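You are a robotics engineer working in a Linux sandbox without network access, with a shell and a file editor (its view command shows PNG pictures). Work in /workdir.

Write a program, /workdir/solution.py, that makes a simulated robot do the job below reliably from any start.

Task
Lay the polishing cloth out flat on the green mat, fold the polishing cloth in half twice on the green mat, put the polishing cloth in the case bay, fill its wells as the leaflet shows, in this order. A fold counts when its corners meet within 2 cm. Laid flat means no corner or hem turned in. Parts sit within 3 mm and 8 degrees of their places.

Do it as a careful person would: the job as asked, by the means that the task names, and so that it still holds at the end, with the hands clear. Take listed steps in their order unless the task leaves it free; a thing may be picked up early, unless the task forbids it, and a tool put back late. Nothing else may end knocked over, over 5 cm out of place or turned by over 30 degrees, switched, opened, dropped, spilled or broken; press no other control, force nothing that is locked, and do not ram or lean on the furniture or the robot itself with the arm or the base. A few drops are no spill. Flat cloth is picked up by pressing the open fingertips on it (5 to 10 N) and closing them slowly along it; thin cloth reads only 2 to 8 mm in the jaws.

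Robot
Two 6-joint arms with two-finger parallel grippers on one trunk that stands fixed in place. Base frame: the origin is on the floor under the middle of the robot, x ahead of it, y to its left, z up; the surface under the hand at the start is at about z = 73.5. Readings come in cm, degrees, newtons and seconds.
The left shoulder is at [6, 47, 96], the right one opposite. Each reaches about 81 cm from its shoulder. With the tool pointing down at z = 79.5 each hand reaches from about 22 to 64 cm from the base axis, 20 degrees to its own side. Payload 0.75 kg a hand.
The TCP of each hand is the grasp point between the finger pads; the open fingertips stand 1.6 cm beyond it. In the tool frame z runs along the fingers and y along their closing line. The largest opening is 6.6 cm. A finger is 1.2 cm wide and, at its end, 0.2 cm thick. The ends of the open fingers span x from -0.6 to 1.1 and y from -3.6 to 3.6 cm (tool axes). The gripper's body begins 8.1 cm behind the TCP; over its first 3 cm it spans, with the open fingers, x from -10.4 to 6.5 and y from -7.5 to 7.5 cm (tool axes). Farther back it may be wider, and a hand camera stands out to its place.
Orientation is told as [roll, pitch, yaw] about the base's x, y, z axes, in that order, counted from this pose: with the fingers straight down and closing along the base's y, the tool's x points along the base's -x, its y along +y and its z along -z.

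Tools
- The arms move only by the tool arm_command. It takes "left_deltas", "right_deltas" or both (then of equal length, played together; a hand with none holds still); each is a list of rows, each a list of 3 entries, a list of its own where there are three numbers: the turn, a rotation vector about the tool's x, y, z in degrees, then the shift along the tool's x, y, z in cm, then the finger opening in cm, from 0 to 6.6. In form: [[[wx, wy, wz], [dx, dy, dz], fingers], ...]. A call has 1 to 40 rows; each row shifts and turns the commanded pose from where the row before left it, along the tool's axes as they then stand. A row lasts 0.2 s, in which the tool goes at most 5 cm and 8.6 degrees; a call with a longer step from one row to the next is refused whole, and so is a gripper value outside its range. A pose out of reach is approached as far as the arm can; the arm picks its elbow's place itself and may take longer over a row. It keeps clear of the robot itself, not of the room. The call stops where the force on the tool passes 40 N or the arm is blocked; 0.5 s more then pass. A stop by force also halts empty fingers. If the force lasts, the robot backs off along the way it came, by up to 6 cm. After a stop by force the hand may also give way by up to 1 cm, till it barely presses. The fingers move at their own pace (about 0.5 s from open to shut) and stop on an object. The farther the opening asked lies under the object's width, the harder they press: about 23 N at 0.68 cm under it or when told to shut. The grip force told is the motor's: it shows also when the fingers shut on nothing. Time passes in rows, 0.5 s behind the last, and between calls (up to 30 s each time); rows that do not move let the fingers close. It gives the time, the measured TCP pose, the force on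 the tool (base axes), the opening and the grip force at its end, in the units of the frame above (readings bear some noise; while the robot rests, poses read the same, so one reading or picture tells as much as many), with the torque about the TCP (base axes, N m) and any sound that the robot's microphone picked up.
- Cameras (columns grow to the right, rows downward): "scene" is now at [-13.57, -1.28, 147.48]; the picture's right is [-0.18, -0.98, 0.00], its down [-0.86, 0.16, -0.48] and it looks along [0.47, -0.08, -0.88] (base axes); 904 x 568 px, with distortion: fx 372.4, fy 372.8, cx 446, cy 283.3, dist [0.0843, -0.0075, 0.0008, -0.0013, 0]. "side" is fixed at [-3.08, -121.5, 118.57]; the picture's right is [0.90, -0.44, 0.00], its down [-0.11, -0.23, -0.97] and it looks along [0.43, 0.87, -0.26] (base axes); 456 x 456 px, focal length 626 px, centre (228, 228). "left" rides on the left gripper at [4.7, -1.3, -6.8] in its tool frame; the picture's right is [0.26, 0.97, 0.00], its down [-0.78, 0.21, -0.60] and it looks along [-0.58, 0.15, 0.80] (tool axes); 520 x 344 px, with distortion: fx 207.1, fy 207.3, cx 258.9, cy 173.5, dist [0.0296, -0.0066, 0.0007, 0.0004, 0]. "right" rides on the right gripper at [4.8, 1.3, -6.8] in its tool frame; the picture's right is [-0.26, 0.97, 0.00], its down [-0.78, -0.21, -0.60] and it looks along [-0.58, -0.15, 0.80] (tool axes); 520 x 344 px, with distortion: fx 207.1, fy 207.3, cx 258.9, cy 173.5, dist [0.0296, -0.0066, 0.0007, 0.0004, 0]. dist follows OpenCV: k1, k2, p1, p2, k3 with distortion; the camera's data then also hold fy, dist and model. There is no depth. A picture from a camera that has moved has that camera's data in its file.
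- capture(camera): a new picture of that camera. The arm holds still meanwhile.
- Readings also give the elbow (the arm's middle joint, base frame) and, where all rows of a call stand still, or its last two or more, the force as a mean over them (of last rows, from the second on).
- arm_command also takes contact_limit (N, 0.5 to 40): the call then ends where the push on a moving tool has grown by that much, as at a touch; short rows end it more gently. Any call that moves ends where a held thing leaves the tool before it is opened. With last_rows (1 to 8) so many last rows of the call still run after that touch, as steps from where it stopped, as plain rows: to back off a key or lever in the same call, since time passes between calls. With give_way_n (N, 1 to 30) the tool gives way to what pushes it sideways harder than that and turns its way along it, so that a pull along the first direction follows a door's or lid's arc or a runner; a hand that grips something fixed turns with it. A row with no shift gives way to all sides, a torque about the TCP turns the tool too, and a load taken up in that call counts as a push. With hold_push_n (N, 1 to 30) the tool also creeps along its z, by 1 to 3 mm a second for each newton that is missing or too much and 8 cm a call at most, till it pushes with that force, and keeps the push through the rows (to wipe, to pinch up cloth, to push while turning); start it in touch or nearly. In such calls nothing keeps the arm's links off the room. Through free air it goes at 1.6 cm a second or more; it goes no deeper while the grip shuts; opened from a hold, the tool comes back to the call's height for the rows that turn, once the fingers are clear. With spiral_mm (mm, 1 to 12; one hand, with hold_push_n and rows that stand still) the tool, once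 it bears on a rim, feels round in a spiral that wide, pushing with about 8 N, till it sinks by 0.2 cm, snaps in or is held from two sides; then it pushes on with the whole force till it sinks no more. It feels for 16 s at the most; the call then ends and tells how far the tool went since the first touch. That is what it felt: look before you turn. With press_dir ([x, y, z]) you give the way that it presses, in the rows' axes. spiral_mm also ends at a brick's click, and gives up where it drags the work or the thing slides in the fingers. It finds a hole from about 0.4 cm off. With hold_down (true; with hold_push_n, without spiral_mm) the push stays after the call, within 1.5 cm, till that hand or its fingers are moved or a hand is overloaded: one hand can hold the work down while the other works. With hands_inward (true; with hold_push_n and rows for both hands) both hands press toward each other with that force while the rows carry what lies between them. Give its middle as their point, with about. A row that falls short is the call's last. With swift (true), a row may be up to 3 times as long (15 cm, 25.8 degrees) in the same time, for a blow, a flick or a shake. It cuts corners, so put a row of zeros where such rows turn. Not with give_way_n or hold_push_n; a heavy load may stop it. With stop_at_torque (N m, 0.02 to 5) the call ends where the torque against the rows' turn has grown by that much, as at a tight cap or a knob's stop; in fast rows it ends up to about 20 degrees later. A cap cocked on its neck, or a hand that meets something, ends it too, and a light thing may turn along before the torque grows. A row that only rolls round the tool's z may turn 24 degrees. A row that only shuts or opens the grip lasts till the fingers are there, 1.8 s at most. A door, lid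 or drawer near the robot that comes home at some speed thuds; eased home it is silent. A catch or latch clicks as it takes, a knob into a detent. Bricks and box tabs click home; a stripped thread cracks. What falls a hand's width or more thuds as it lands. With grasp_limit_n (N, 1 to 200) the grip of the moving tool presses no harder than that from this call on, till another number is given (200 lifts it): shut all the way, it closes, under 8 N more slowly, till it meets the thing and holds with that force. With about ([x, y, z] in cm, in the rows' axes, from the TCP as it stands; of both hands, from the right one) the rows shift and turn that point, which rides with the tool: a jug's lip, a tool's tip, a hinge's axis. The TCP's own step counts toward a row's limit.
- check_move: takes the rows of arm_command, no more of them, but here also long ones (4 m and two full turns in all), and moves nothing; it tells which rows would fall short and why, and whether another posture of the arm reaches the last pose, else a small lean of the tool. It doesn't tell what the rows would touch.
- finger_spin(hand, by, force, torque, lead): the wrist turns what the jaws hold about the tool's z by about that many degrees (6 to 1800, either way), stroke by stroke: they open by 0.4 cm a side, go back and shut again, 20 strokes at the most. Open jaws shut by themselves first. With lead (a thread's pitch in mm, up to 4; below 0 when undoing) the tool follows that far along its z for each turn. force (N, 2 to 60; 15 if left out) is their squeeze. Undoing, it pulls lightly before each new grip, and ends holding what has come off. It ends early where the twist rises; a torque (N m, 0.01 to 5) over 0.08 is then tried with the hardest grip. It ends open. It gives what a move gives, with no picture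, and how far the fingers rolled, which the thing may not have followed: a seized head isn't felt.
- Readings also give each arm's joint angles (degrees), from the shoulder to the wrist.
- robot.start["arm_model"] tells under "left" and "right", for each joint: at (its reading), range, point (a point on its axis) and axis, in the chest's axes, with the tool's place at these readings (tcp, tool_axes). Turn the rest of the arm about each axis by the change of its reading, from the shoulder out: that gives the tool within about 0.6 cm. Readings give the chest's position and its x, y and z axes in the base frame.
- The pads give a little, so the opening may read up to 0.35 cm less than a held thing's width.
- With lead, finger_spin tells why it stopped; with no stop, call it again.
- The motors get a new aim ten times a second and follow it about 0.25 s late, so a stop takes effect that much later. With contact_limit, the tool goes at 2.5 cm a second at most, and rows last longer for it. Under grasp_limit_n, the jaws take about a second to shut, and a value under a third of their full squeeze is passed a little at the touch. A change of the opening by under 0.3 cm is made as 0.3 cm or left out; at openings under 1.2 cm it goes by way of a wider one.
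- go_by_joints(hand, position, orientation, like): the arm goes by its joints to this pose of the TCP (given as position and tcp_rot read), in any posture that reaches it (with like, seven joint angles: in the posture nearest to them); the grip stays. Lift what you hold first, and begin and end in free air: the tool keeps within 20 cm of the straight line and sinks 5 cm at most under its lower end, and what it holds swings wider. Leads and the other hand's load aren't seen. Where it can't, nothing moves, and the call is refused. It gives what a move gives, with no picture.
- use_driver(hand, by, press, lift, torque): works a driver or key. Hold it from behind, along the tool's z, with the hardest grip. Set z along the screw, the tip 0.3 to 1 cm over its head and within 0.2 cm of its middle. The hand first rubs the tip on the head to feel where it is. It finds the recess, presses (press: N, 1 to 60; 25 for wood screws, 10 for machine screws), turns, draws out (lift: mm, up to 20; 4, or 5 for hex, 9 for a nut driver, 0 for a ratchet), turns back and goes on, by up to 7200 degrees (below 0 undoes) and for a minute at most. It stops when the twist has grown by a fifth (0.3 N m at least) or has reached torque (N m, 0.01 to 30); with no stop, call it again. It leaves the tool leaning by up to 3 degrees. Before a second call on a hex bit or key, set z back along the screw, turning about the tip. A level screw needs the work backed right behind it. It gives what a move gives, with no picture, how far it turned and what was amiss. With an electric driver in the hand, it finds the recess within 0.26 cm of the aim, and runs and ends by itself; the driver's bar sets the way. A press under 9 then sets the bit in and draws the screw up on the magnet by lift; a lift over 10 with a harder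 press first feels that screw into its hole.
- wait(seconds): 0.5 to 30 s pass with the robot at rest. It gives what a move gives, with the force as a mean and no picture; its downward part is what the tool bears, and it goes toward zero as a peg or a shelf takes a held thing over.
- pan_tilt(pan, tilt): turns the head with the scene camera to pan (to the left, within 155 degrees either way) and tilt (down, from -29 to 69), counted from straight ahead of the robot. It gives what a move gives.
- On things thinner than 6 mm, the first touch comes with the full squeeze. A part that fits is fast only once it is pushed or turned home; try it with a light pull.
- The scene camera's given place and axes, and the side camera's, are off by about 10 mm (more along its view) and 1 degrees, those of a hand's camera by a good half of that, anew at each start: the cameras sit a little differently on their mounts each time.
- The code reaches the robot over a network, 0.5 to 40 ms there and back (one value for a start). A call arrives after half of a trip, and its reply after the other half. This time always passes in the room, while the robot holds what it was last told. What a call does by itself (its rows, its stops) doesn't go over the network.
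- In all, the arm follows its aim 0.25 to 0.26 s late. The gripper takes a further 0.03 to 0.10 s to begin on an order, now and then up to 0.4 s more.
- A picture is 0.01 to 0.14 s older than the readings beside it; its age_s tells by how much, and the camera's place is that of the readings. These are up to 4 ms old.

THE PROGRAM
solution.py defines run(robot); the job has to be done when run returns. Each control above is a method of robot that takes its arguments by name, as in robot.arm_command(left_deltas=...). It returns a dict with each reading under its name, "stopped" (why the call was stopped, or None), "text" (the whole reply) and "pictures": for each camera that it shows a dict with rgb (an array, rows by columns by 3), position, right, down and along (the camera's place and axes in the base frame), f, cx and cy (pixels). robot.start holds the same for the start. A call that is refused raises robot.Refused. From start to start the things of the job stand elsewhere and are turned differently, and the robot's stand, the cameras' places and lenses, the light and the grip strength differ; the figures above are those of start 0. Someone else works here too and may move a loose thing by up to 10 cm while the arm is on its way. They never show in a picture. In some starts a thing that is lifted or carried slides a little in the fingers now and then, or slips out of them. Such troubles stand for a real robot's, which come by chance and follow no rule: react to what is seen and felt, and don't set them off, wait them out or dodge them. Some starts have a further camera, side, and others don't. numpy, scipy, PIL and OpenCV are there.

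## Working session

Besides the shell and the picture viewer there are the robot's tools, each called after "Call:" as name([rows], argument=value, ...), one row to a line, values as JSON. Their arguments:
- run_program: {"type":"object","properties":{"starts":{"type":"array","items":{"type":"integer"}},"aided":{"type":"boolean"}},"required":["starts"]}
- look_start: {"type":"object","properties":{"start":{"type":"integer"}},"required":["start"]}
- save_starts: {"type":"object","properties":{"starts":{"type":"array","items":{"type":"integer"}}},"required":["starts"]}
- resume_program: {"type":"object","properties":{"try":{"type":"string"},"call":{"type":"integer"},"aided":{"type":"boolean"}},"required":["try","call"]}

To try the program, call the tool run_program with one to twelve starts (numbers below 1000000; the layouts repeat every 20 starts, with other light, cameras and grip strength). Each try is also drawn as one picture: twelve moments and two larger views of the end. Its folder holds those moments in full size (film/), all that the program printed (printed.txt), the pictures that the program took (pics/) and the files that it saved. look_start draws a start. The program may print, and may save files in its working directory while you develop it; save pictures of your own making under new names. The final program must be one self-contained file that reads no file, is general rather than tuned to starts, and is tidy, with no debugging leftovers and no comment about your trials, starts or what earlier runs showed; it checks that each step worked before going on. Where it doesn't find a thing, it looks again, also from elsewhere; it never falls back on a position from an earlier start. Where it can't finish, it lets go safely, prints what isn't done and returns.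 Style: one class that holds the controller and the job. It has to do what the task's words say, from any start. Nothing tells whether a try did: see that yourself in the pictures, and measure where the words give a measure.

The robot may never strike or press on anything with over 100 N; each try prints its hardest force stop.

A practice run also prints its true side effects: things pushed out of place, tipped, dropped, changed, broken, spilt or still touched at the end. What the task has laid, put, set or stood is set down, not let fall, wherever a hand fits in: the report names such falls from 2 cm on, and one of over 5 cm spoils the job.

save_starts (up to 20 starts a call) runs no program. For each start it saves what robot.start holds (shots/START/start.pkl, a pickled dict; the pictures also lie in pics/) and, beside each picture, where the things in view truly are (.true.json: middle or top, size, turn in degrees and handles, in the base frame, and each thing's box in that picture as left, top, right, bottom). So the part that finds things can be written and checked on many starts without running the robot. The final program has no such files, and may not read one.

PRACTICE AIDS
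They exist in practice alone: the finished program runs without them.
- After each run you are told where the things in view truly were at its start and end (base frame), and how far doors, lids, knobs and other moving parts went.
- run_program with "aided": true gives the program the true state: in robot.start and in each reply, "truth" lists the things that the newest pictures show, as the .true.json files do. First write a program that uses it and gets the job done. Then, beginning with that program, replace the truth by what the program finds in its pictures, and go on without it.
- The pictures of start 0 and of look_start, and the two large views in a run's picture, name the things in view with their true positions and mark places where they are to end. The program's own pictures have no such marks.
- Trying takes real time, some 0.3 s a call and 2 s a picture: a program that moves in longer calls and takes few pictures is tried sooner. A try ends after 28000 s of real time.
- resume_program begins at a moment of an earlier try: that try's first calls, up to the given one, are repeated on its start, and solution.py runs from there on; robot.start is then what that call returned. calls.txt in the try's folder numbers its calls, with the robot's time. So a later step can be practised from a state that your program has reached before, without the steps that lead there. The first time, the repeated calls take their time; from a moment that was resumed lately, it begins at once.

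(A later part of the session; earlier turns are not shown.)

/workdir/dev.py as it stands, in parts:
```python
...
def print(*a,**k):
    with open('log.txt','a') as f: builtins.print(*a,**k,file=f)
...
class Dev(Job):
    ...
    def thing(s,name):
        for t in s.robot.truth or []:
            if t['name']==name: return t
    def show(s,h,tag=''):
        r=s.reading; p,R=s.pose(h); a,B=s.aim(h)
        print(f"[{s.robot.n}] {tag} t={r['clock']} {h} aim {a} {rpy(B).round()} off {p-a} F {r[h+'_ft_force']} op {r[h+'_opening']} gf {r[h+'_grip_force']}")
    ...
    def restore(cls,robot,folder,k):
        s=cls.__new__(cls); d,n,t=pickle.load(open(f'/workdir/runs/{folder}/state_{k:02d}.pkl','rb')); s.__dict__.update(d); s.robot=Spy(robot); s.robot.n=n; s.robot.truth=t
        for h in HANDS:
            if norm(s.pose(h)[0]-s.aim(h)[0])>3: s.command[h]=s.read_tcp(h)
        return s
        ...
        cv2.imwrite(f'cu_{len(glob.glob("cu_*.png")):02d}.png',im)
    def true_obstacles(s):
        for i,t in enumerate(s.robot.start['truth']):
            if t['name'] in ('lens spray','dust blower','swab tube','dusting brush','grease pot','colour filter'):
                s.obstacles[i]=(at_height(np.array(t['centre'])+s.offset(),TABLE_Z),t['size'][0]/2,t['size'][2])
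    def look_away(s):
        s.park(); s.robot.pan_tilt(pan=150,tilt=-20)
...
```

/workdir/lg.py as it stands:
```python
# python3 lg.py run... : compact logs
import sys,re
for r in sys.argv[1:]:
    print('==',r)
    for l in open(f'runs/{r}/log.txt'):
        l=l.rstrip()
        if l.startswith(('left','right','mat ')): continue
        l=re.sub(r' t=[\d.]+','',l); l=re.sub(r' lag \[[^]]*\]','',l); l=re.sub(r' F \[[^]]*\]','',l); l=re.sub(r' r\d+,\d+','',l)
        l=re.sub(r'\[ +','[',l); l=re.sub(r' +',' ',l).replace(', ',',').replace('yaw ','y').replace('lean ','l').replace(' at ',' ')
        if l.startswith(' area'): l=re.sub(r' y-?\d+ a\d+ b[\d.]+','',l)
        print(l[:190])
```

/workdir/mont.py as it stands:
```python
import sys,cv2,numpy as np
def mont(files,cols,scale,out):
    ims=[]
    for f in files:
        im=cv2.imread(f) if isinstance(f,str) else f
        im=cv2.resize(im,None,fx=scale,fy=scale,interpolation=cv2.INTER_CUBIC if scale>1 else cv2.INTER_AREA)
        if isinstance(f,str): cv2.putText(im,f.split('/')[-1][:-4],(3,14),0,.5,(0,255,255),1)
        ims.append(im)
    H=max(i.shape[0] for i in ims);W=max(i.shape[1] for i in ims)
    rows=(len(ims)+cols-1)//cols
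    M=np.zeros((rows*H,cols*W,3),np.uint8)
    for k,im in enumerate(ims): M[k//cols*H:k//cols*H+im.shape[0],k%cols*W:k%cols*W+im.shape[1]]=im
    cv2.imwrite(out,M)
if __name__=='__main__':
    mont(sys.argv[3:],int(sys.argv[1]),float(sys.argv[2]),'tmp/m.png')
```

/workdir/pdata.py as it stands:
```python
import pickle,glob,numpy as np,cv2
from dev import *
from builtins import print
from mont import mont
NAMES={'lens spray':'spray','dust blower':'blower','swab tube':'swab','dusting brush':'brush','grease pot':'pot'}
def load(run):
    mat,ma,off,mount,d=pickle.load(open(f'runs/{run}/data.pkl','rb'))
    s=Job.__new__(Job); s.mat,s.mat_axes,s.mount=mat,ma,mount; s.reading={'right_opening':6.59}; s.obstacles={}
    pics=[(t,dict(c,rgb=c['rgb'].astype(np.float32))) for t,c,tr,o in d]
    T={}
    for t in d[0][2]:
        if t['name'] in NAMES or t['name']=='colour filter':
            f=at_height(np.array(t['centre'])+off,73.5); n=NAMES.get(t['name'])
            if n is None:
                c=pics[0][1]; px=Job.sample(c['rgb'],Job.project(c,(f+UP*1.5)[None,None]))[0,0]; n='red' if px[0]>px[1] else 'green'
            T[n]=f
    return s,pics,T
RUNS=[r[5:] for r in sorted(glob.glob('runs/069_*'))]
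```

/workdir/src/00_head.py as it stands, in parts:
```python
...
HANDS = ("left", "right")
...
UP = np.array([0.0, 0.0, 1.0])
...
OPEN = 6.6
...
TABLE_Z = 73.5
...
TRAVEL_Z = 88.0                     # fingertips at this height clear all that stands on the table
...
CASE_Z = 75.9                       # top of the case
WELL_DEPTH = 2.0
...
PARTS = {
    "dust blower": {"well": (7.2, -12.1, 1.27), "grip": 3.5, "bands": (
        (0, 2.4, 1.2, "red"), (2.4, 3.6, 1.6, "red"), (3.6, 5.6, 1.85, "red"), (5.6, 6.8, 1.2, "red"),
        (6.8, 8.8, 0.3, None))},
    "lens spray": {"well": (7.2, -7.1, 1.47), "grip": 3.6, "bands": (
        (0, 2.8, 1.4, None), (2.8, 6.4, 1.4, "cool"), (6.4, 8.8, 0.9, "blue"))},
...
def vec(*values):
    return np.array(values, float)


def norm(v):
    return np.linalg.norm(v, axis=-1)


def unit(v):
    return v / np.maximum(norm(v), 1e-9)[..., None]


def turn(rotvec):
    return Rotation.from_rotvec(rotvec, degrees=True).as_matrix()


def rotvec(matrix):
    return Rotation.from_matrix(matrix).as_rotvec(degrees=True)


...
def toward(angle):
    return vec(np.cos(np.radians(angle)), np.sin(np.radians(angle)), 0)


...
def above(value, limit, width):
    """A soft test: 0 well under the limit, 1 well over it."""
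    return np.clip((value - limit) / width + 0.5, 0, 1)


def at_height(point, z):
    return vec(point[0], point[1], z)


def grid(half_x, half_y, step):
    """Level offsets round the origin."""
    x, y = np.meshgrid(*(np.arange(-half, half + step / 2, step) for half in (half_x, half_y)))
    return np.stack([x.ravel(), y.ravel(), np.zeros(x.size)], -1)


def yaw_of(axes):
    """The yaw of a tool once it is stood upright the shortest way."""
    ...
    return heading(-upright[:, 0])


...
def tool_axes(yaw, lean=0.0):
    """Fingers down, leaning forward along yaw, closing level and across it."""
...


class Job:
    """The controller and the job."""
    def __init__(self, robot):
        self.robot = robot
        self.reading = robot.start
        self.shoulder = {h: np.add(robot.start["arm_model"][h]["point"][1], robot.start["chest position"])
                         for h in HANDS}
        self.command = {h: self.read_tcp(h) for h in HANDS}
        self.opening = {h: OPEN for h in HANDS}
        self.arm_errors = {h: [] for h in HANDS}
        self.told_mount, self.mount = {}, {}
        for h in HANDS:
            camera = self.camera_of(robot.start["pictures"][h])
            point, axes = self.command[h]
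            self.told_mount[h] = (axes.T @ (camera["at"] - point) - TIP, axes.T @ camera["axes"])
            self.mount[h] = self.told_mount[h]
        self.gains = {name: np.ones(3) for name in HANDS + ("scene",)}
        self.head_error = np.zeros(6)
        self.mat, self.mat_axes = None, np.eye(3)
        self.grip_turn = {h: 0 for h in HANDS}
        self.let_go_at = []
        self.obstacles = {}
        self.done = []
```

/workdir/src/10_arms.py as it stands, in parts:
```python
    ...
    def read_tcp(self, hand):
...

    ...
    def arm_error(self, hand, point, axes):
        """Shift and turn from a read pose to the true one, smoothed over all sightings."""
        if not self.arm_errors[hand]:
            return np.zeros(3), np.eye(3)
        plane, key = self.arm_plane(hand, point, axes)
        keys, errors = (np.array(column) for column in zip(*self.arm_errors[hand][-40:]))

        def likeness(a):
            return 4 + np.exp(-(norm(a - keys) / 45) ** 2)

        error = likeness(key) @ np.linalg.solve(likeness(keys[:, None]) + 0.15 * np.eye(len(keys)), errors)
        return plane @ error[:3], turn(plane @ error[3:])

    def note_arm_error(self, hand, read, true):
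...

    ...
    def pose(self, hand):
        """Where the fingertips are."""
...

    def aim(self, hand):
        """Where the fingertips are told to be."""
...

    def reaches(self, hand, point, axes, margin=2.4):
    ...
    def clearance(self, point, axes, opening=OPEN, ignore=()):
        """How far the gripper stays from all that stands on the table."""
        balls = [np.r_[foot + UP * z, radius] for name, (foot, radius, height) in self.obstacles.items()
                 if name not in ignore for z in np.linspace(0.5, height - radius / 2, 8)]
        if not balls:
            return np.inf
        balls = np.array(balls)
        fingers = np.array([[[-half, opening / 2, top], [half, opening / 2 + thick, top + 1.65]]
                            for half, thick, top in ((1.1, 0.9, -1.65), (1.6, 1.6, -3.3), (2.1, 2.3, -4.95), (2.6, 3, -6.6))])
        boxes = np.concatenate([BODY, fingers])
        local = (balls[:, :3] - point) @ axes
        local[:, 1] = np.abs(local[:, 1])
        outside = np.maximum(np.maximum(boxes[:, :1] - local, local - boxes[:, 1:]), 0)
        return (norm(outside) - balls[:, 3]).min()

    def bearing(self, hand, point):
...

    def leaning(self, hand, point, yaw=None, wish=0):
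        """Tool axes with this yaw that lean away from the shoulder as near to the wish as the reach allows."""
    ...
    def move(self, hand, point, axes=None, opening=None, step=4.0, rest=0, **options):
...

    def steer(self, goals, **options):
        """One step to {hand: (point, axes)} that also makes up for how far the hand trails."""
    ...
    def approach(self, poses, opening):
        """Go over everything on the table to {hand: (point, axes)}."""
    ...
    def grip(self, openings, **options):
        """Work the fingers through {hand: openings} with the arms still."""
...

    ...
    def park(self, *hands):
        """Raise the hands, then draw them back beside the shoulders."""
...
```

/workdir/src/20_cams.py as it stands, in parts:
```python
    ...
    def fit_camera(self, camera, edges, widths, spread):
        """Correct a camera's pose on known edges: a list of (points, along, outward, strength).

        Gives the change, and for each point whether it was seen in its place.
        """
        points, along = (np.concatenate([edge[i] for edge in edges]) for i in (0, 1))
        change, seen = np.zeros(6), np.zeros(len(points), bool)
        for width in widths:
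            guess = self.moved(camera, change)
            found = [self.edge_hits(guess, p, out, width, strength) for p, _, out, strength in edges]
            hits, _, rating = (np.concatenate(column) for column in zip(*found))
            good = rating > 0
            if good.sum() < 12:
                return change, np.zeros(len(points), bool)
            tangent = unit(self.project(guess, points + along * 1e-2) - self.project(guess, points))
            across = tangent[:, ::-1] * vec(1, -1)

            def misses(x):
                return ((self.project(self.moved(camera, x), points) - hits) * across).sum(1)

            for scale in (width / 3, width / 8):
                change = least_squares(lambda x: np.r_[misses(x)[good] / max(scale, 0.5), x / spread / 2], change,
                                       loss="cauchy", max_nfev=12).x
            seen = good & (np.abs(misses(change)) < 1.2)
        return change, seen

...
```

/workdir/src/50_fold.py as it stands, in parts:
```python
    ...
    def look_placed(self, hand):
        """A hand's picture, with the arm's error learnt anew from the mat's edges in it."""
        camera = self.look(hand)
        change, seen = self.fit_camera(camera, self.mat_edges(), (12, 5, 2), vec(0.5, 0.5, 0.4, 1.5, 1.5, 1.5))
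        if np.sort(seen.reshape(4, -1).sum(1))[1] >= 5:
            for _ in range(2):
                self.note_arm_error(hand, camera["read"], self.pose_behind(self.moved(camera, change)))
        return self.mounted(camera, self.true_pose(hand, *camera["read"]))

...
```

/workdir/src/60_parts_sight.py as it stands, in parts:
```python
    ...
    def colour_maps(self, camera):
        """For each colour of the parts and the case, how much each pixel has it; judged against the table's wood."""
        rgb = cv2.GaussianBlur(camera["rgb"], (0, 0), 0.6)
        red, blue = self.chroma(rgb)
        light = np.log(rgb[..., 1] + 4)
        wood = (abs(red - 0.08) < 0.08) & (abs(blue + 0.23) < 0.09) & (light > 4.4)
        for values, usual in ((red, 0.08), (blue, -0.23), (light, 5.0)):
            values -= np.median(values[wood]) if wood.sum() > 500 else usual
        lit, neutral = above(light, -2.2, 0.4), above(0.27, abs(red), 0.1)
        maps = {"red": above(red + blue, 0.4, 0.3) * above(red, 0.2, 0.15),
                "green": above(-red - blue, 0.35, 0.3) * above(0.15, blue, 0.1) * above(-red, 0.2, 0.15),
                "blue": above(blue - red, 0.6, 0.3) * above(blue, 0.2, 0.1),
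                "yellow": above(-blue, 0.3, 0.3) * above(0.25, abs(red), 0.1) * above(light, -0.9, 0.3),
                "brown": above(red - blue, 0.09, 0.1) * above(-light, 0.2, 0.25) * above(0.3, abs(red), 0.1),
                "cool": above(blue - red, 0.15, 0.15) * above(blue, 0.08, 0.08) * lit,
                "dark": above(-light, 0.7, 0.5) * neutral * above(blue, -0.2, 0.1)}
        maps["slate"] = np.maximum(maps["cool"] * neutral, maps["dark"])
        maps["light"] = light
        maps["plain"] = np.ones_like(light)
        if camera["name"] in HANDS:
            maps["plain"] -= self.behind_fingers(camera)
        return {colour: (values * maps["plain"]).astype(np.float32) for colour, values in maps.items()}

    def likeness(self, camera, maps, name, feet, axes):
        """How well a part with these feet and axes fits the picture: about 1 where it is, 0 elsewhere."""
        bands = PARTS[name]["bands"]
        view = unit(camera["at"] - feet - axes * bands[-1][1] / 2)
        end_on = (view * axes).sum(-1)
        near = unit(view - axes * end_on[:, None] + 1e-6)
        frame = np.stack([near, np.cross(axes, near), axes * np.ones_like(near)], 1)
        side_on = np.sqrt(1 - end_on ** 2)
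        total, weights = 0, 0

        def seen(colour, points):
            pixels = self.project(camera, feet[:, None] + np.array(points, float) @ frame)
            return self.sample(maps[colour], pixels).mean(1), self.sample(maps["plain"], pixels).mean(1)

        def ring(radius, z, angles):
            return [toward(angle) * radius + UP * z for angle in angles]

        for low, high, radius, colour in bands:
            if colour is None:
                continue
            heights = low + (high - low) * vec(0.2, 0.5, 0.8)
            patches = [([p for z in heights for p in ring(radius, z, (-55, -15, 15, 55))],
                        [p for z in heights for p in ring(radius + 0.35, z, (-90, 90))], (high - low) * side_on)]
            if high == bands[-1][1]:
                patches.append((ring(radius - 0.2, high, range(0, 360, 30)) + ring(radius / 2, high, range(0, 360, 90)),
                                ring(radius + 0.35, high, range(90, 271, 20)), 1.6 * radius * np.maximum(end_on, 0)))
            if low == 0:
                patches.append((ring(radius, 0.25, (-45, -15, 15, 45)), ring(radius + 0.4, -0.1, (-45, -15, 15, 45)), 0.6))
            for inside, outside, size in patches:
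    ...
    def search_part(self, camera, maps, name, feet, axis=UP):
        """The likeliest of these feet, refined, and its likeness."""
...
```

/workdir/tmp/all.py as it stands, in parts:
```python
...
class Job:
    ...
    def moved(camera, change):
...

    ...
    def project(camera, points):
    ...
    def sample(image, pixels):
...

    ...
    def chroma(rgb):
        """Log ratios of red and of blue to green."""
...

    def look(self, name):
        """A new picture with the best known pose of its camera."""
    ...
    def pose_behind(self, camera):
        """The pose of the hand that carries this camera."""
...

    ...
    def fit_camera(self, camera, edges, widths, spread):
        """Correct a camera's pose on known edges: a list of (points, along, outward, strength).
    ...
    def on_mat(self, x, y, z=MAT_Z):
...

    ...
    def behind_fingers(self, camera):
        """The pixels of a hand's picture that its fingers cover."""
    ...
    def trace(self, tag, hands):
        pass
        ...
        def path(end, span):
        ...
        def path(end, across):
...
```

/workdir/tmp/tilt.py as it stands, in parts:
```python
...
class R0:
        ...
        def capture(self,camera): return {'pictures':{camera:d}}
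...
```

```bash
cd /workdir; python3 - <<'E'
p='src/00_head.py'; t=open(p).read()
t=t.replace('''(0, 2.4, 1.2, "red"), (2.4, 3.6, 1.6, "red"), (3.6, 5.6, 1.85, "red"), (5.6, 6.8, 1.2, "red"),
        (6.8, 8.8, 0.3, None))''','''(0, 3.4, 1.2, "red"), (3.4, 5.7, 1.8, "red"), (5.7, 8.8, 0.3, None))''')
t=t.replace('''        self.obstacles = {}
''','''        self.case, self.case_axes = None, np.eye(3)
        self.obstacles = {}
        self.seated = []
''')
open(p,'w').write(t)
p='src/10_arms.py'; t=open(p).read()
t=t.replace('''smoothed over all sightings."""''','''smoothed over all sightings but the last."""''')
t=t.replace('''            return 4 + np.exp(-(norm(a - keys) / 45) ** 2)

        error = likeness(key) @ np.linalg.solve(likeness(keys[:, None]) + 0.15 * np.eye(len(keys)), errors)
''','''            return 4 + np.exp(-(norm(a - keys) / 45) ** 2) + 0.05 * np.exp(-(norm(a - keys) / 20) ** 2)

        noise = np.diag([0.1] * (len(keys) - 1) + [0.001])
        error = likeness(key) @ np.linalg.solve(likeness(keys[:, None]) + noise, errors)
''')
open(p,'w').write(t)
p='src/50_fold.py'; t=open(p).read()
t=t.replace('''            for _ in range(2):
                self.note_arm_error(hand, camera["read"], self.pose_behind(self.moved(camera, change)))''','''            self.note_arm_error(hand, camera["read"], self.pose_behind(self.moved(camera, change)))''')
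open(p,'w').write(t)
p='src/60_parts_sight.py'; t=open(p).read()
t=t.replace('''        bands = PARTS[name]["bands"]
        view''','''        bands = [band for band in PARTS[name]["bands"] if band[3]]
        view''').replace('''            if colour is None:
                continue
''','')
t=t.replace('''        maps["light"] = light
''','''        maps["grey"] = maps["cool"] * neutral * above(light, -0.4, 0.3)
''')
t+='''
    def in_case(self, x, y, z=CASE_Z):
        return at_height(self.case + self.case_axes @ vec(x, y, 0), z)

    def empty_wells(self):
        return [part["well"] for name, part in PARTS.items() if name not in self.seated]

    def search_case(self, camera, maps, centres, yaws):
        """The likeliest of these places of the case by its grey block of wells: (likeness, centre, yaw)."""
        wells = np.array([part["well"] for part in PARTS.values()])
        block = vec(0, -9.8, 0) + grid(9.45, 4.65, 1.55)
        block = block[(norm(block[:, None, :2] - wells[:, :2]) - wells[:, 2]).min(1) > 0.35]
        around = vec(0, -9.8, 0) + grid(10.8, 6, 1.2)
        around = around[(around[:, 0] > 10.5) | (abs(around[:, 1] + 9.8) > 5.5)]
        holes = np.array([vec(x, y, 0) + toward(angle) * radius / 2 for x, y, radius in wells for angle in (0, 120, 240)])
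        options = []
        for yaw in yaws:
            grey = [self.sample(maps["grey"], self.project(camera, centres[:, None] + points @ turn(UP * yaw).T)).mean(1)
                    for points in (block, around, holes)]
            scores = grey[0] - 0.7 * grey[1] - 0.5 * grey[2]
            options.append((scores.max(), centres[scores > scores.max() - 0.005].mean(0), yaw))
        return max(options, key=lambda option: option[0])

    def case_edges(self):
        def grey(colours):
            red, blue = self.chroma(colours)
            return (abs(red) < 0.16) & (blue > -0.1) & (blue < 0.25) & (colours[..., 1] > 60)

        def hole(inside, outside):
            return 1.0 * (grey(outside) & (outside[..., 1] > 1.2 * inside[..., 1]) & (abs(self.chroma(inside)[0]) < 0.25))

        def block(inside, outside):
            return 1.0 * (grey(inside) & (inside[..., 1] > 80) & ((inside[..., 1] > 1.2 * outside[..., 1])
                          | (self.chroma(inside)[1] - self.chroma(outside)[1] > 0.12)))

        def rim(inside, outside):
            return 1.0 * ((outside[..., 1] > 1.5 * inside[..., 1]) & (self.chroma(outside)[1] < -0.1))

        out = np.array([toward(angle) for angle in range(0, 360, 18)])
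        edges = [(self.in_case(x, y) + out * radius, np.cross(UP, out), out, hole) for x, y, radius in self.empty_wells()]
        for start, end, count, strength in (((10, -15), (10, -4.6), 14, block), ((10, -4.6), (-10, -4.6), 22, block),
                                            ((-10, -4.6), (-10, -15), 14, block), ((-10, -15), (10, -15), 22, block),
                                            ((10, -4.6), (10, 15), 14, rim)):
            start, end = self.in_case(*start), self.in_case(*end)
            along = np.tile(end - start, (count, 1))
            edges.append((start + along * np.linspace(0.04, 0.96, count)[:, None], along, np.cross(along, UP), strength))
        return edges

    def hide_parts(self, camera, places):
        """The picture with the fingers and the parts at {name: (foot, axis)} blacked out."""
        covered = self.behind_fingers(camera) if camera["name"] in HANDS else np.zeros(camera["rgb"].shape[:2], np.uint8)
        for name, (foot, axis) in places.items():
            across = unit(np.cross(axis, vec(1, 0.1, 0.2)))
            ring = np.array([turn(axis * angle) @ across for angle in range(0, 360, 30)])
            for low, high, radius, _ in PARTS[name]["bands"]:
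                points = np.concatenate([foot + axis * z + ring * (radius + 0.05) for z in (low, high)])
                if name in self.seated:
                    points[:, 2] = np.maximum(points[:, 2], CASE_Z)
                if ((points - camera["at"]) @ camera["axes"][:, 2]).min() > 1:
                    pixels = np.clip(self.project(camera, points), -999, 1999).astype(np.int32)
                    cv2.fillConvexPoly(covered, cv2.convexHull(pixels), 1)
        return dict(camera, rgb=camera["rgb"] * (1 - covered)[..., None])

    def find_case(self, camera, maps):
        """Place the case by the scene camera's picture; False if it does not show."""
        likeness, centre, yaw = self.search_case(camera, maps, self.on_mat(5, -38, CASE_Z) + grid(14, 16, 0.8),
                                                 range(-40, 41, 5))
        if likeness < 0.3:
            return False
        self.case, self.case_axes = centre, turn(UP * yaw)
        seated = {name: (self.seat(name), UP) for name in self.seated}
        change, seen = self.fit_camera(self.hide_parts(camera, seated), self.case_edges(), (3, 2),
                                       vec(3, 3, 0.01, 0.01, 0.01, 3))
        if seen.sum() >= 30:
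            back = turn(-UP * change[5])
            self.case = at_height(camera["at"] + back @ (centre - camera["at"] - change[:3]), CASE_Z)
            self.case_axes = back @ self.case_axes
        self.trace("case %.2f seen %d %s yaw %.1f" % (likeness, seen.sum(), self.case - self.mat, rotvec(self.case_axes)[2]), [])
        return True

    def seat(self, name):
        """Where a part's foot stands in its well."""
        return self.in_case(*PARTS[name]["well"][:2], CASE_Z - WELL_DEPTH)

    def find_parts(self, camera, maps):
        """The feet of the parts that stand on the table, as far as they show."""
        feet = self.on_mat(-2, -34, TABLE_Z) + grid(22, 32, 0.5)
        found = {}
        for name in PARTS:
            if name not in self.seated:
                off_case = np.abs((feet - self.case) @ self.case_axes)[:, :2] > vec(10.5, 15.5)
                found[name] = self.search_part(camera, maps, name, feet[off_case.any(1)])
        return found
'''
open(p,'w').write(t)
E
cat > tmp/t1.py <<'E'
from pdata import *
import time
Job.trace=lambda s,t,h:print('    ',t,end=' ')
for r in RUNS:
    s,pics,T=load(r); s.seated=[]; c=pics[0][1]; t0=time.time(); maps=s.colour_maps(c); s.find_case(c,maps)
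    feet=s.on_mat(-2,-36,73.5)+grid(22,30,0.5); o=[]
    for name in ('dust blower','red filter'):
        sc=s.likeness(c,maps,name,feet,UP); o.append('%s %.2f %.2f'%(name[:7],sc[norm(feet-T['blower'])<4].max(),sc[norm(feet-T['red'])<4].max()))
    print(r[-2:],'%.1fs'%(time.time()-t0),*o,sep='|')
    o=[]
    for tag,c in pics[1:]:
        maps=s.colour_maps(c); p=s.pose_behind(c)[0]; n=min(T,key=lambda k:norm((T[k]-p)[:2])); name=[k for k in PARTS if n in k][0]
        ch,seen=s.fit_camera(s.hide_parts(c,{[k for k in PARTS if n in k][0]:(f,UP) for n,f in T.items()}),s.case_edges(),(18,9,4,2),vec(1,1,.5,2,2,2))
        c=s.moved(c,ch); feet=T[n]+grid(6,6,0.4); foot,best=s.search_part(c,maps,name,feet)
        o.append('%s %.2f %s n%d r%s'%(n,best,(foot-T[n])[:2].round(1),seen.sum(),ch[3:].round(0)) if tag!='case' else 'case n%d %s'%(seen.sum(),ch.round(1)))
    print('   H',*o,sep='|')
E
python3 - < tmp/t1.py | tr -s ' ' | sed 's/\. /  /g; s/\.\]/]/g' | tr -s ' '
```

```text
 case 0.96 seen 225 [ 5.8 -37.08 2.2 ] yaw 0.1 23|0.5s|dust bl 0.71 0.52|red fil 0.74 0.78
 H|spray 0.91 [ 0.6 -0.7] n107 r[-1 1 2]|blower 0.68 [-0.2 -0.2] n0 r[0 0 0]|swab 0.69 [ 0.4 -1 ] n194 r[-0 1 2]|brush 0.70 [ 0.5 -1.2] n220 r[-1 1 2]|pot 1.00 [ 0.5 -1.1] n197 r[-1 1 2]|red 0.86 [ 0.3 -0.9] n199 r[-0 1 2]|green 0.99 [-0.2 0.6] n79 r[-3 2 1]|case n205 [ 1.3 0.6 0.6 -1.8 0.8 1.3]
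 case 0.79 seen 225 [ 5.66 -37.33 2.2 ] yaw 0.0 24|0.4s|dust bl 0.67 0.52|red fil 0.72 0.75
 H|spray 0.90 [ 0.3 -1.4] n195 r[0 0 0]|blower 0.84 [ 0.1 -0.8] n167 r[-0 1 -0]|swab 0.89 [ 0.2 -1.3] n193 r[-0 0 0]|brush 0.69 [ 0.3 -1 ] n151 r[-0 0 0]|pot 0.97 [-0.2 0.1] n0 r[0 0 0]|red 0.86 [ 0.2 -1.3] n190 r[0 0 0]|green 0.99 [3.7 1 ] n28 r[ -2 4 -10]|case n214 [ 1.4 -0.3 0.7 -0.2 1.3 0 ]
 case 0.95 seen 225 [ 5.15 -36.12 2.2 ] yaw -0.4 25|0.4s|dust bl 0.69 0.48|red fil 0.75 0.72
 H|spray 0.95 [0.1 1.2] n112 r[-1 1 -1]|blower 0.60 [-0.2 0.9] n0 r[0 0 0]|swab 0.51 [-0.3 0.2] n197 r[-1 0 -1]|brush 0.80 [-0.3 -0.2] n93 r[-1 2 -0]|pot 0.98 [-0.7 0.6] n53 r[-0 1 -1]|red 0.84 [-0.2 0 ] n213 r[-1 1 -1]|green 1.00 [-0.4 0.3] n202 r[-1 0 -1]|case n216 [ 0.3 -1.3 0.9 -1 1.3 -0.5]
 case 0.96 seen 226 [ 5.04 -36.94 2.2 ] yaw -0.7 30|0.5s|dust bl 0.70 0.50|red fil 0.69 0.76
 H|spray 0.94 [-0.5 -0.1] n0 r[0 0 0]|blower 0.80 [-0.7 -0.6] n0 r[0 0 0]|swab 0.90 [-0.5 -0.8] n159 r[ 0 1 -3]|brush 0.88 [-0.7 -0.4] n120 r[-1 1 -3]|pot 0.98 [-0.7 -0.2] n0 r[0 0 0]|red 0.94 [-0.4 -0.8] n215 r[ 0 1 -3]|green 0.95 [-0.5 0.2] n0 r[0 0 0]|case n195 [ 1.9 0.9 0.6 -0.6 1.8 -2.1]
 case 0.96 seen 222 [ 5.39 -37.08 2.2 ] yaw -0.5 32|0.4s|dust bl 0.77 0.53|red fil 0.60 0.77
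 H|spray 0.91 [ 0.1 -0.8] n222 r[-1 0 2]|blower 0.80 [-0.2 0.5] n58 r[-2 4 -0]|swab 0.93 [ 0.1 -1.3] n122 r[-0 1 2]|brush 0.61 [0.3 0.6] n82 r[-6 2 -1]|pot 1.00 [-0.5 -0.2] n47 r[-1 1 2]|red 0.89 [-0.1 -0.9] n200 r[-0 0 2]|green 1.00 [-0.4 0.5] n81 r[-5 1 0]|case n217 [ 0.7 -0.7 0.7 -1.6 0.6 0.6]
 case 0.96 seen 223 [ 5.08 -36.17 2.2 ] yaw -0.6 35|0.4s|dust bl 0.66 0.56|red fil 0.76 0.79
 H|spray 0.91 [-0.1 0.2] n193 r[-0 1 -1]|blower 0.73 [ 0.1 -0.1] n0 r[0 0 0]|swab 0.84 [-0.5 0 ] n146 r[-0 0 -2]|brush 0.83 [-0.5 0.4] n115 r[ 0 1 -1]|pot 0.98 [ 0.4 -0.1] n0 r[0 0 0]|red 0.89 [-0.5 -0.4] n134 r[-0 1 -1]|green 1.00 [-0.6 0.5] n52 r[-0 1 -1]|case n215 [-0.9 0.6 0.5 0.4 1.2 -0.6]
 case 0.97 seen 220 [ 5.72 -36.05 2.2 ] yaw 0.5 37|0.4s|dust bl 0.73 0.53|red fil 0.74 0.80
 H|spray 0.86 [0.2 0.1] n0 r[0 0 0]|blower 0.86 [0.1 0 ] n122 r[-0 1 -0]|swab 0.54 [0.1 0.2] n169 r[ 0 1 -0]|brush 0.73 [0.3 0 ] n221 r[-0 1 -0]|pot 0.97 [0.2 0.1] n0 r[0 0 0]|red 0.84 [ 0.3 -0.3] n81 r[-0 1 -0]|green 1.00 [0.1 0.5] n117 r[ 0 1 -0]|case n212 [ 0.6 -0.2 0.6 -0.3 1.3 -0 ]
```

```bash
cd /workdir; python3 - <<'E'
p='src/20_cams.py'; t=open(p).read()
t=t.replace('''        Gives the change, and for each point whether it was seen in its place.
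''','''        spread tells how far each of the six numbers may be off, 0 for none.
        Gives the change, and for each point whether it was seen in its place.
''')
t=t.replace('''                change = least_squares(lambda x: np.r_[misses(x)[good] / max(scale, 0.5), x / spread / 2], change,
                                       loss="cauchy", max_nfev=12).x
''','''                change = spread * least_squares(lambda x: np.r_[misses(x * spread)[good] / max(scale, 0.5), x / 2],
                                                change / np.maximum(spread, 1e-9), loss="cauchy", max_nfev=15).x
''')
open(p,'w').write(t)
p='src/60_parts_sight.py'; t=open(p).read()
t=t.replace('vec(3, 3, 0.01, 0.01, 0.01, 3)','vec(3, 3, 0, 0, 0, 3)')
open(p,'w').write(t)
E
cat > tmp/t1.py <<'E'
from pdata import *
import time
Job.trace=lambda s,t,h:print('    ',t,end=' ')
for r in RUNS:
    s,pics,T=load(r); s.seated=[]; c=pics[0][1]; t0=time.time(); maps=s.colour_maps(c); s.find_case(c,maps)
    o=[]
    for tag,c in pics[1:]:
        maps=s.colour_maps(c); p=s.pose_behind(c)[0]; n=min(T,key=lambda k:norm((T[k]-p)[:2])); name=[k for k in PARTS if n in k][0]
        ch,seen=s.fit_camera(s.hide_parts(c,{[k for k in PARTS if n in k][0]:(f,UP) for n,f in T.items()}),s.case_edges(),(18,9,4,2),vec(1,1,.5,2,2,2))
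        if seen.sum()>120: o.append('%.1f'%(s.pose_behind(s.moved(c,ch))[0]-p)[2])
    print('   dz',*o)
E
python3 - < tmp/t1.py | tr -s ' '
```

```text
 case 0.96 seen 225 [ 5.45 -36.01 2.2 ] yaw -0.1 dz 0.6 0.8 0.7 0.7 0.5
 case 0.79 seen 225 [ 5.15 -36.01 2.2 ] yaw -0.2 dz 0.6 1.0 0.4 0.4 0.6 0.6
 case 0.95 seen 225 [ 5.13 -36.11 2.2 ] yaw -0.4 dz 0.5 0.6 1.0 0.8
 case 0.96 seen 226 [ 4.81 -36.1 2.2 ] yaw -0.9 dz 0.3 0.3 0.5
 case 0.96 seen 222 [ 5.08 -36.09 2.2 ] yaw -0.7 dz 0.8 1.0 0.8 0.7
 case 0.96 seen 223 [ 5.05 -36.15 2.2 ] yaw -0.6 dz 0.5 0.5 0.8 0.4
 case 0.97 seen 221 [ 5.68 -36.02 2.2 ] yaw 0.4 dz 0.7 0.8 0.6 0.5
```

```bash
cd /workdir; python3 - <<'E'
p='src/60_parts_sight.py'; t=open(p).read()
i=t.index('    def hide_parts'); 
t=t[:i]+'''    def covered(self, camera, places):
        """The pixels that the fingers and the parts at {name: (foot, axis)} cover."""
        covered = self.behind_fingers(camera) if camera["name"] in HANDS else np.zeros(camera["rgb"].shape[:2], np.uint8)
        for name, (foot, axis) in places.items():
            across = unit(np.cross(axis, vec(1, 0.1, 0.2)))
            ring = np.array([turn(axis * angle) @ across for angle in range(0, 360, 30)])
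            for low, high, radius, _ in PARTS[name]["bands"]:
                points = np.concatenate([foot + axis * z + ring * (radius + 0.08) for z in (low, high)])
                if name in self.seated:
                    points[:, 2] = np.maximum(points[:, 2], CASE_Z)
                if ((points - camera["at"]) @ camera["axes"][:, 2]).min() > 1:
                    pixels = np.clip(self.project(camera, points), -999, 1999).astype(np.int32)
                    cv2.fillConvexPoly(covered, cv2.convexHull(pixels), 1)
        return covered

    def seat(self, name):
        """Where a part's foot stands in its well."""
        return self.in_case(*PARTS[name]["well"][:2], CASE_Z - WELL_DEPTH)

    def seats(self):
        return {name: (self.seat(name), UP) for name in self.seated}

    def fit_to_case(self, camera, widths, spread, held=None):
        """The change that puts the camera right by the case's edges, and how many points on them show."""
        plain = 1 - self.covered(camera, dict(self.seats(), **(held or {})))
        change, seen = self.fit_camera(dict(camera, rgb=camera["rgb"] * plain[..., None]), self.case_edges(), widths, spread)
        return change, seen.sum()

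    def find_case(self, camera, maps, centres, yaws):
        """Look for the case at these places; False if it does not show."""
        likeness, centre, yaw = self.search_case(camera, maps, centres, yaws)
        if likeness < 0.3:
            return False
        self.case, self.case_axes = centre, turn(UP * yaw)
        change, seen = self.fit_to_case(camera, (5, 3, 2), vec(3, 3, 0, 0, 0, 3))
        if seen >= 30:
            back = turn(-UP * change[5])
            self.case = at_height(camera["at"] + back @ (centre - camera["at"] - change[:3]), CASE_Z)
            self.case_axes = back @ self.case_axes
        self.trace("case %.2f seen %d %s yaw %.1f" % (likeness, seen, self.case - self.mat, rotvec(self.case_axes)[2]), [])
        return True

    def survey(self):
        """Find the case and the parts that stand on the table; False if the case does not show."""
        self.park()
        camera = self.look("scene")
        maps = self.colour_maps(camera)
        if not self.find_case(camera, maps, self.on_mat(5, -38, CASE_Z) + grid(14, 16, 0.8), range(-40, 41, 5)):
            return False
        feet = self.on_mat(-2, -34, TABLE_Z) + grid(22, 32, 0.5)
        feet = feet[(np.abs((feet - self.case) @ self.case_axes)[:, :2] > vec(10.5, 15.5)).any(1)]
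        self.places = self.seats()
        for name in (name for name in PARTS if name not in self.seated):
            plain = 1 - self.covered(camera, self.places)
            foot, likeness = self.search_part(camera, {colour: m * plain for colour, m in maps.items()}, name, feet)
            self.trace("%s %.2f %s" % (name, likeness, foot - self.mat), [])
            if likeness > 0.4:
                self.places[name] = (foot, UP)
        return True

    def look_at_case(self, hand, widths, held=None):
        """Learn the arm's error anew from the case in the hand's picture; False if too little of it shows."""
        camera = self.look(hand)
        change, seen = self.fit_to_case(camera, widths, vec(1, 1, 0.6, 1.5, 1.5, 2) * widths[0] / 18, held)
        self.trace("case seen %d change %s" % (seen, change), [])
        self.last_camera = self.moved(camera, change)
        if seen >= 40:
            self.note_arm_error(hand, camera["read"], self.pose_behind(self.moved(camera, change)))
        return seen >= 40
'''
open(p,'w').write(t)
p='src/00_head.py'; t=open(p).read()
t=t.replace("        self.obstacles = {}\n","        self.places = {}\n")
open(p,'w').write(t)
p='src/10_arms.py'; t=open(p).read()
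t=t.replace('''        balls = [np.r_[foot + UP * z, radius] for name, (foot, radius, height) in self.obstacles.items()
                 if name not in ignore for z in np.linspace(0.5, height - radius / 2, 8)]
''','''        balls = [np.r_[foot + axis * z, radius] for name, (foot, axis) in self.places.items() if name not in ignore
                 for low, high, radius, _ in PARTS[name]["bands"] for z in np.linspace(low + radius / 3, high - radius / 3, 3)]
''')
open(p,'w').write(t)
p='dev.py'; t=open(p).read()
t=t.replace("s.__dict__.update(d); s.robot","s.__dict__.update(dict(dict(places={},seated=[],case=None,case_axes=np.eye(3)),**d)); s.robot")
i=t.index('    def true_obstacles'); j=t.index('    def look_away')
t=t[:i]+t[j:]
open(p,'w').write(t)
E
cat > src/70_parts.py <<'E'

    # ------------------------------------------------------ filling the wells

    @staticmethod
    def tips_on(name, foot, axes):
        """Where the fingertips are when a tool with these axes holds a part that stands at foot."""
        return foot + UP * (PARTS[name]["grip"] + 0.8 * -axes[2, 2]) + axes[:, 2] * 0.8

    @staticmethod
    def width_of(name):
        return 2 * max(radius for _, _, radius, _ in PARTS[name]["bands"])

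    def grasp_axes(self, name, foot, lean, spare):
        """The tool's axes, with this lean, that hold the part at foot best clear of the others; or None."""
        options = []
        for change in range(-100, 101, 10):
            axes = tool_axes(self.bearing("right", foot) + change, lean)
            tips = self.tips_on(name, foot, axes)
            if all(self.reaches("right", tips + UP * z, axes) for z in (-1, 4)):
                room = self.clearance(tips, axes, self.width_of(name) + spare, [name])
                options.append((min(room, 1.2) - abs(change) / 100, axes))
        return max(options, key=lambda option: option[0])[1] if options else None

    def part_from_hand(self, name, reach):
        """Place a part anew by the right hand's picture; False if it is not within reach of where it was."""
        camera = self.look("right")
        foot, likeness = self.search_part(camera, self.colour_maps(camera), name,
                                          self.places[name][0] + grid(reach, reach, 0.3))
        self.trace("%s seen %.2f moved %s" % (name, likeness, foot - self.places[name][0]), [])
        if likeness > 0.4:
            self.places[name] = (foot, UP)
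        return likeness > 0.4

    def take_part(self, name):
        """Grip a standing part with the lean that its well needs, and lift it; False if it is not held."""
        hand, part = "right", PARTS[name]
        lean = next((lean for lean in range(0, 46, 3) if self.grasp_axes(name, self.seat(name) + UP, lean, 1) is not None), None)
        axes = None if lean is None else self.grasp_axes(name, self.places[name][0], lean, 2)
        if axes is None:
            return False
        over = part["bands"][-1][1] - part["grip"] + 1.6
        opening = self.width_of(name) + 2

        def tips(height):
            return self.tips_on(name, self.places[name][0], axes) + UP * height

        self.approach({hand: (at_height(tips(0), TRAVEL_Z - 2), axes)}, OPEN)
        if not self.part_from_hand(name, 4):
            return False
        self.move(hand, tips(over + 0.8), axes, opening)
        self.steer({hand: (tips(over), axes)})
        if not self.part_from_hand(name, 1.5):
            return False
        for height in np.r_[np.arange(over - 0.5, 0.3, -1.1), 0.2, 0]:
            self.steer({hand: (tips(height), axes)})
        self.trace("at part, off %s" % (self.pose(hand)[0] - tips(0)), [hand])
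        self.grip({hand: [0, 0, 0]})
        point, turned = self.pose(hand)
        foot, upright = turned.T @ (self.places[name][0] - point), turned.T @ UP
        upright = unit(upright * vec(1, 0, 1))
        self.held = (foot * vec(1, 0, 1), upright)
        self.move(hand, at_height(self.aim(hand)[0], TRAVEL_Z - 3 + part["grip"]), step=2.5)
        self.trace("lifted", [hand])
        del self.places[name]
        self.lean = lean
        return self.reading[hand + "_opening"] > self.width_of(name) * 0.6

    def held_place(self):
        point, axes = self.pose("right")
        return point + axes @ self.held[0], axes @ self.held[1]

    def holding_pose(self, foot, axes):
        """The hand's pose, near these axes, that holds the part upright with its foot there."""
        axis = axes @ self.held[1]
        axes = turn(unit(np.cross(axis, UP)) * np.degrees(np.arccos(np.clip(axis[2], -1, 1)))) @ axes
        return foot - axes @ self.held[0], axes

    def insert_part(self, name):
        hand = "right"
        axes = self.grasp_axes(name, self.seat(name) + UP, self.lean, 1.2)

        def over_well(height):
            return self.holding_pose(self.seat(name) + UP * (WELL_DEPTH + height), axes)

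        point = at_height(over_well(0)[0], self.aim(hand)[0][2]) - toward(yaw_of(axes)) * 3
        self.approach({hand: (point, self.leaning(hand, point, yaw_of(axes), self.lean))}, 0)
        self.look_at_case(hand, (14, 7, 3, 2), {name: self.held_place()})
        self.debug(name, "high")
        self.move(hand, *over_well(3.5), step=2)
        for height in (2.5, 1.7, 1.2):
            self.steer({hand: over_well(height)})
        self.look_at_case(hand, (7, 3, 2), {name: self.held_place()})
        self.debug(name, "low")
        for height in (0.8, 0.5, 0.3):
            self.steer({hand: over_well(height)})
        self.trace("over well, off %s" % (self.held_place()[0] - self.seat(name)), [hand])
        down = self.aim(hand)[1].T @ -UP
        self.grip({hand: [0] * 3}, hold_push_n=8, spiral_mm=5, press_dir=down.tolist())
        print(self.reading["text"][:600])
        self.trace("pressed, off %s" % (self.held_place()[0] - self.seat(name)), [hand])
        self.command[hand] = self.read_tcp(hand)
        self.look_at_case(hand, (7, 3, 2), {name: self.held_place()})
        self.debug(name, "in")
        self.grip({hand: [self.width_of(name) + 1] * 2})
        self.move(hand, self.aim(hand)[0] + UP * 7, step=1.5)
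        self.seated.append(name)
E
cat >> dev.py <<'E'
def _debug(s,name,tag):
    cam=s.last_camera; im=np.clip(255*(cam['rgb']/255)**0.8,0,255).astype(np.uint8)[...,::-1].copy(); im=cv2.resize(im,None,fx=2,fy=2,interpolation=cv2.INTER_CUBIC)
    dot=lambda P,c:[cv2.circle(im,tuple((q*2+.5).round().astype(int).tolist()),0,c,-1) for q in np.clip(s.project(cam,P),-9,999)]
    for e in s.case_edges(): dot(e[0],(0,255,255))
    p,R=s.pose_behind(cam); f,a=p+R@s.held[0],R@s.held[1]; ring=np.array([turn(a*t)@unit(np.cross(a,vec(1,0,0))) for t in range(0,360,10)])
    for lo,hi,r,_ in PARTS[name]['bands']: dot(f+a*lo+ring*r,(255,0,255)); dot(f+a*hi+ring*r,(255,0,255))
    im=im[::-1,::-1][190:,330:730].copy(); cv2.putText(im,name+' '+tag,(3,14),0,.5,(0,255,255)); cv2.imwrite(f'cu_{len(glob.glob("cu_*.png")):02d}.png',im)
    pickle.dump((name,tag,dict(cam,rgb=np.clip(cam['rgb'],0,255).astype(np.uint8)),{k:v for k,v in s.__dict__.items() if k not in('robot','last_camera')}),open(f'dbg_{len(glob.glob("dbg_*.pkl")):02d}.pkl','wb'))
Dev.debug=_debug
def parts_truth(s):
    s.robot.capture(camera='scene'); c=s.thing('optics care case')
    print('case',c and (c['centre'],c['yaw']),*[(t['name'][:7],(np.array(t['centre'])-(c['centre'] if c else 0))[:2].round(1).tolist(),t['foot_top_z'][0],t['tilt']) for t in s.robot.truth if t['name'] in ('lens spray','dust blower','swab tube','dusting brush','grease pot','colour filter')])
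E
cat > solution.py <<'E'
import sys; sys.path.insert(0,'/workdir')
from dev import *
from dev import print
def run(robot):
    s=Dev.restore(robot,'067_start0',6)
    try:
        s.survey()
        p=s.in_case(-13,-8,90); s.approach({'right':(p,s.leaning('right',p,0))},OPEN); s.look_at_case('right',(18,9,4,2))
        for name in PARTS:
            if s.take_part(name): s.insert_part(name)
            else: print('FAILED to take',name); break
            s.places.update(s.seats())
        s.park(); parts_truth(s)
    finally: s.look_away()
E
python3 -c "import dev"
```

```text
(no output)
```

Call:
resume_program(try="067_start0", call=181, aided=true)

```text
start 0: the program ran to its end; ended at 534 s after 197 calls; force stops 0; side effects: none; picture: runs/070_start0/film.png
truly, at the start (base frame, cm): polishing cloth middle [51.6, 38.3, 74.9], its own corners [[55.9, 45.3, 72.0], [48.5, 39.7, 73.6], [42.5, 30.1, 73.6], [62.6, 35.6, 73.6]], 27% lying open; green mat top [51.0, 6.0, 73.7], turned -90.0 degrees; case bay top [56.5, -25.0, 73.9], turned -90.0 degrees; lens spray middle [32.7, -27.9, 77.9], turned 76.0 degrees; dust blower middle [41.3, -27.2, 77.9], turned -83.0 degrees; swab tube middle [33.1, -17.2, 77.3], turned -169.0 degrees; dusting brush middle [42.0, -33.4, 77.1], turned -109.0 degrees; grease pot middle [41.3, -20.6, 75.3], turned 159.0 degrees; colour filter middle [36.6, -38.0, 75.1], turned -121.0 degrees; colour filter middle [49.2, -49.6, 75.1], turned 172.0 degrees; optics care case middle [56.5, -30.0, 74.7], turned -90.0 degrees; narrow copper plate middle [37.0, -49.5, 74.9], turned -90.0 degrees; wide copper plate middle [37.0, -54.5, 74.9], turned -90.0 degrees; plate rest middle [37.0, -58.5, 74.1], turned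 0.0 degrees; wide copper plate middle [37.0, -61.3, 74.9], turned -90.0 degrees; lower cell frame middle [47.0, -60.0, 74.1], turned -90.0 degrees
truly, at the end (base frame, cm): polishing cloth middle [55.5, -22.8, 74.3], its own corners [[63.1, -15.7, 74.7], [62.6, -15.9, 74.2], [62.6, -16.1, 74.0], [61.5, -15.6, 74.5]], 26% lying open; green mat top [51.0, 6.0, 73.7], turned -90.0 degrees; case bay top [56.5, -25.1, 73.9], turned -90.0 degrees; lens spray middle [63.0, -39.0, 80.1], turned 107.0 degrees; dust blower middle [61.7, -48.1, 75.3], turned 89.0 degrees; swab tube middle [58.3, -37.3, 77.7], turned 169.0 degrees; dusting brush middle [58.3, -42.3, 77.5], turned -101.0 degrees; grease pot middle [53.9, -39.8, 75.7], turned 136.0 degrees; colour filter middle [49.3, -37.4, 75.5], turned 166.0 degrees; colour filter middle [49.8, -42.3, 76.5], turned -174.0 degrees; narrow copper plate middle [37.0, -49.5, 74.9], turned -90.0 degrees; wide copper plate middle [37.0, -54.5, 74.9], turned -90.0 degrees; plate rest middle [37.0, -58.5, 74.1], turned 0.0 degrees; wide copper plate middle [37.0, -61.3, 74.9], turned -90.0 degrees; narrow copper plate middle [37.0, -66.7, 74.9], turned -90.0 degrees; lower cell frame middle [47.0, -60.0, 74.1], turned -90.0 degrees
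```

```bash
cd /workdir; python3 lg.py 070_start0 | grep -v '^\(left\|right\|chest\|head\|clock\|truth\)' | cut -c1-230 | head -60; rm -f tmp/m.png; python3 - <<'E'
import glob,cv2
from mont import mont
f=sorted(glob.glob('runs/070_start0/cu_*.png')); mont([cv2.imread(x) for i,x in enumerate(f) if i%3 and i<18],6,0.72,'tmp/m.png')
E
```

```text
== 070_start0
[183] case 0.92 seen 226 [5.68 -36.05 2.2 ] y0.5
[183] dust blower 0.74 [-9.07 -33.39 -0.2 ]
[183] lens spray 0.70 [-17.93 -34.08 -0.2 ]
[183] dusting brush 0.50 [-8.43 -39.68 -0.2 ]
[183] swab tube 0.71 [-17.4 -23.5 -0.2]
[183] grease pot 0.75 [-9.54 -26.67 -0.2 ]
[183] green filter 0.90 [-0.97 -55.89 -0.2 ]
[183] red filter 0.77 [-13.5 -44.6 -0.2]
[185] case seen 219 change [0.88 1.43 0.55 0.14 0.75 0.1 ]
[187] dust blower seen 0.79 moved [-0.54 0.56 0. ]
[190] dust blower seen 0.79 moved [0. -0.03 0. ]
[198] part,off [-0.03 0.1 0.09] | r [-9.6 -32.7 3.4] y58 l3 op 5.57 gf 0.3
[200] lifted | r [-10.4 -33.1 13.8] y58 l2 op 2.98 gf 23.0
[202] case seen 84 change [0.66 0.93 0.11 -0.75 0.68 0.69]
[207] case seen 43 change [-0.38 0.03 -0.12 -0.27 -1.25 0.2 ]
[210] over well,off [0.4 -0.03 2.49] | r [13.5 -48.1 6.3] y5 l4 op 2.98 gf 22.8
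 [211] TEXT the right tool went since the first touch: [-0.14,-0.06,-0.61]
[211] pressed,off [0.6 -0.05 1.25] | r [13.6 -48.2 5.1] y6 l6 op 2.78 gf 23.1
[212] case seen 41 change [0.02 0.07 0.01 -0.13 -0.21 0.19]
[216] lens spray seen 0.91 moved [-0.23 0.41 0. ]
[219] lens spray seen 0.86 moved [0. -0.06 0. ]
[227] part,off [-0.08 -0.12 -0.03] | r [-18.2 -33.8 3.4] y33 l3 op 4.78 gf 0.1
[229] lifted | r [-18.6 -34.1 13.5] y33 l1 op 2.67 gf 23.5
[231] case seen 92 change [-0.61 0.22 -0.01 0.16 -1.52 -0.52]
[236] case seen 33 change [-0.06 0.03 0.18 -0.33 -0.53 -0.29]
[239] over well,off [-0.06 -0.59 2.1 ] | r [12.8 -43.8 5.8] y70 l3 op 2.67 gf 22.7
 [240] TEXT the right tool went since the first touch: [-0.45,-0.71,-0.01]
[240] pressed,off [0.35 -1.16 1.92] | r [13.1 -44.5 5.6] y70 l6 op 2.67 gf 22.7
[241] case seen 32 change [0.1 0.08 0.07 -0.23 0.28 0.16]
[245] dusting brush seen 0.77 moved [-0.26 0.47 0. ]
[248] dusting brush seen 0.75 moved [-0.03 0. 0. ]
[255] part,off [-0.04 -0.14 -0.01] | r [-8.8 -39.4 2.6] y19 l0 op 3.87 gf 0.0
[257] lifted | r [-9.2 -39.5 12.5] y19 l2 op 1.76 gf 23.0
[259] case seen 69 change [0.21 0.1 0.05 -0.23 0.6 0.26]
[264] case seen 55 change [-0.05 -0.28 -0.1 0.77 -0.27 -0.34]
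[267] over well,off [-0.05 -0.08 2.17] | r [7.5 -48.2 5.1] y5 l0 op 1.76 gf 23.0
 [268] TEXT the right tool went since the first touch: [0.0,-0.06,-0.06]
[268] pressed,off [0.32 -0.07 -0.05] | r [7.7 -48.3 2.8] y7 l3 op 1.76 gf 23.0
[269] case seen 34 change [-0.03 0.18 0.03 -0.62 0.35 0.1 ]
[273] swab tube seen 0.87 moved [-0.42 0.32 0. ]
[276] swab tube seen 0.88 moved [-0.02 -0.07 0. ]
[282] part,off [-0.04 -0. -0.07] | r [-17.9 -23.3 3.9] y45 l0 op 4.26 gf 0.1
[284] lifted | r [-18.1 -23.7 13.5] y45 l2 op 2.06 gf 22.9
[286] case seen 63 change [-0.32 -0.29 -0.08 0.72 -0.45 -0.08]
[291] case seen 33 change [0.03 -0.51 0.15 1.8 0.1 -0.12]
[294] over well,off [-0.23 -0.22 2.11] | r [7.4 -43.3 6.4] y11 l0 op 2.06 gf 22.7
 [295] TEXT the right tool went since the first touch: [-0.05,-0.06,-0.1]
[295] pressed,off [0.17 0.05 0.16] | r [7.6 -43.2 4.5] y12 l2 op 2.06 gf 23.1
[296] case seen 24 change [0.26 -0.33 0.12 1.64 1.37 -0.73]
[300] grease pot seen 1.00 moved [-0.13 0.23 0. ]
[303] grease pot seen 0.95 moved [-0.15 0.02 0. ]
[308] part,off [-0.18 0.04 -0.03] | r [-10. -26.4 1.9] y35 l0 op 5.66 gf 0.1
[310] lifted | r [-9.8 -26.5 11. ] y36 l2 op 3.5 gf 22.8
[312] case seen 66 change [0.07 0.16 0.02 -0.17 0.41 -0.13]
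[317] case seen 42 change [0.07 -0.06 -0.06 -0.03 0.45 -0.19]
[320] over well,off [-0.15 -0.07 2.19] | r [3. -45.8 4.5] y8 l0 op 3.5 gf 22.8
 [321] TEXT the right tool went since the first touch: [-0.08,-0.04,0.03]
[321] pressed,off [0.06 -0.02 0.13] | r [3.1 -45.7 2.4] y10 l2 op 3.5 gf 23.2
[322] case seen 32 change [0.08 0.05 0.04 -0.09 0.26 -0.29]
```

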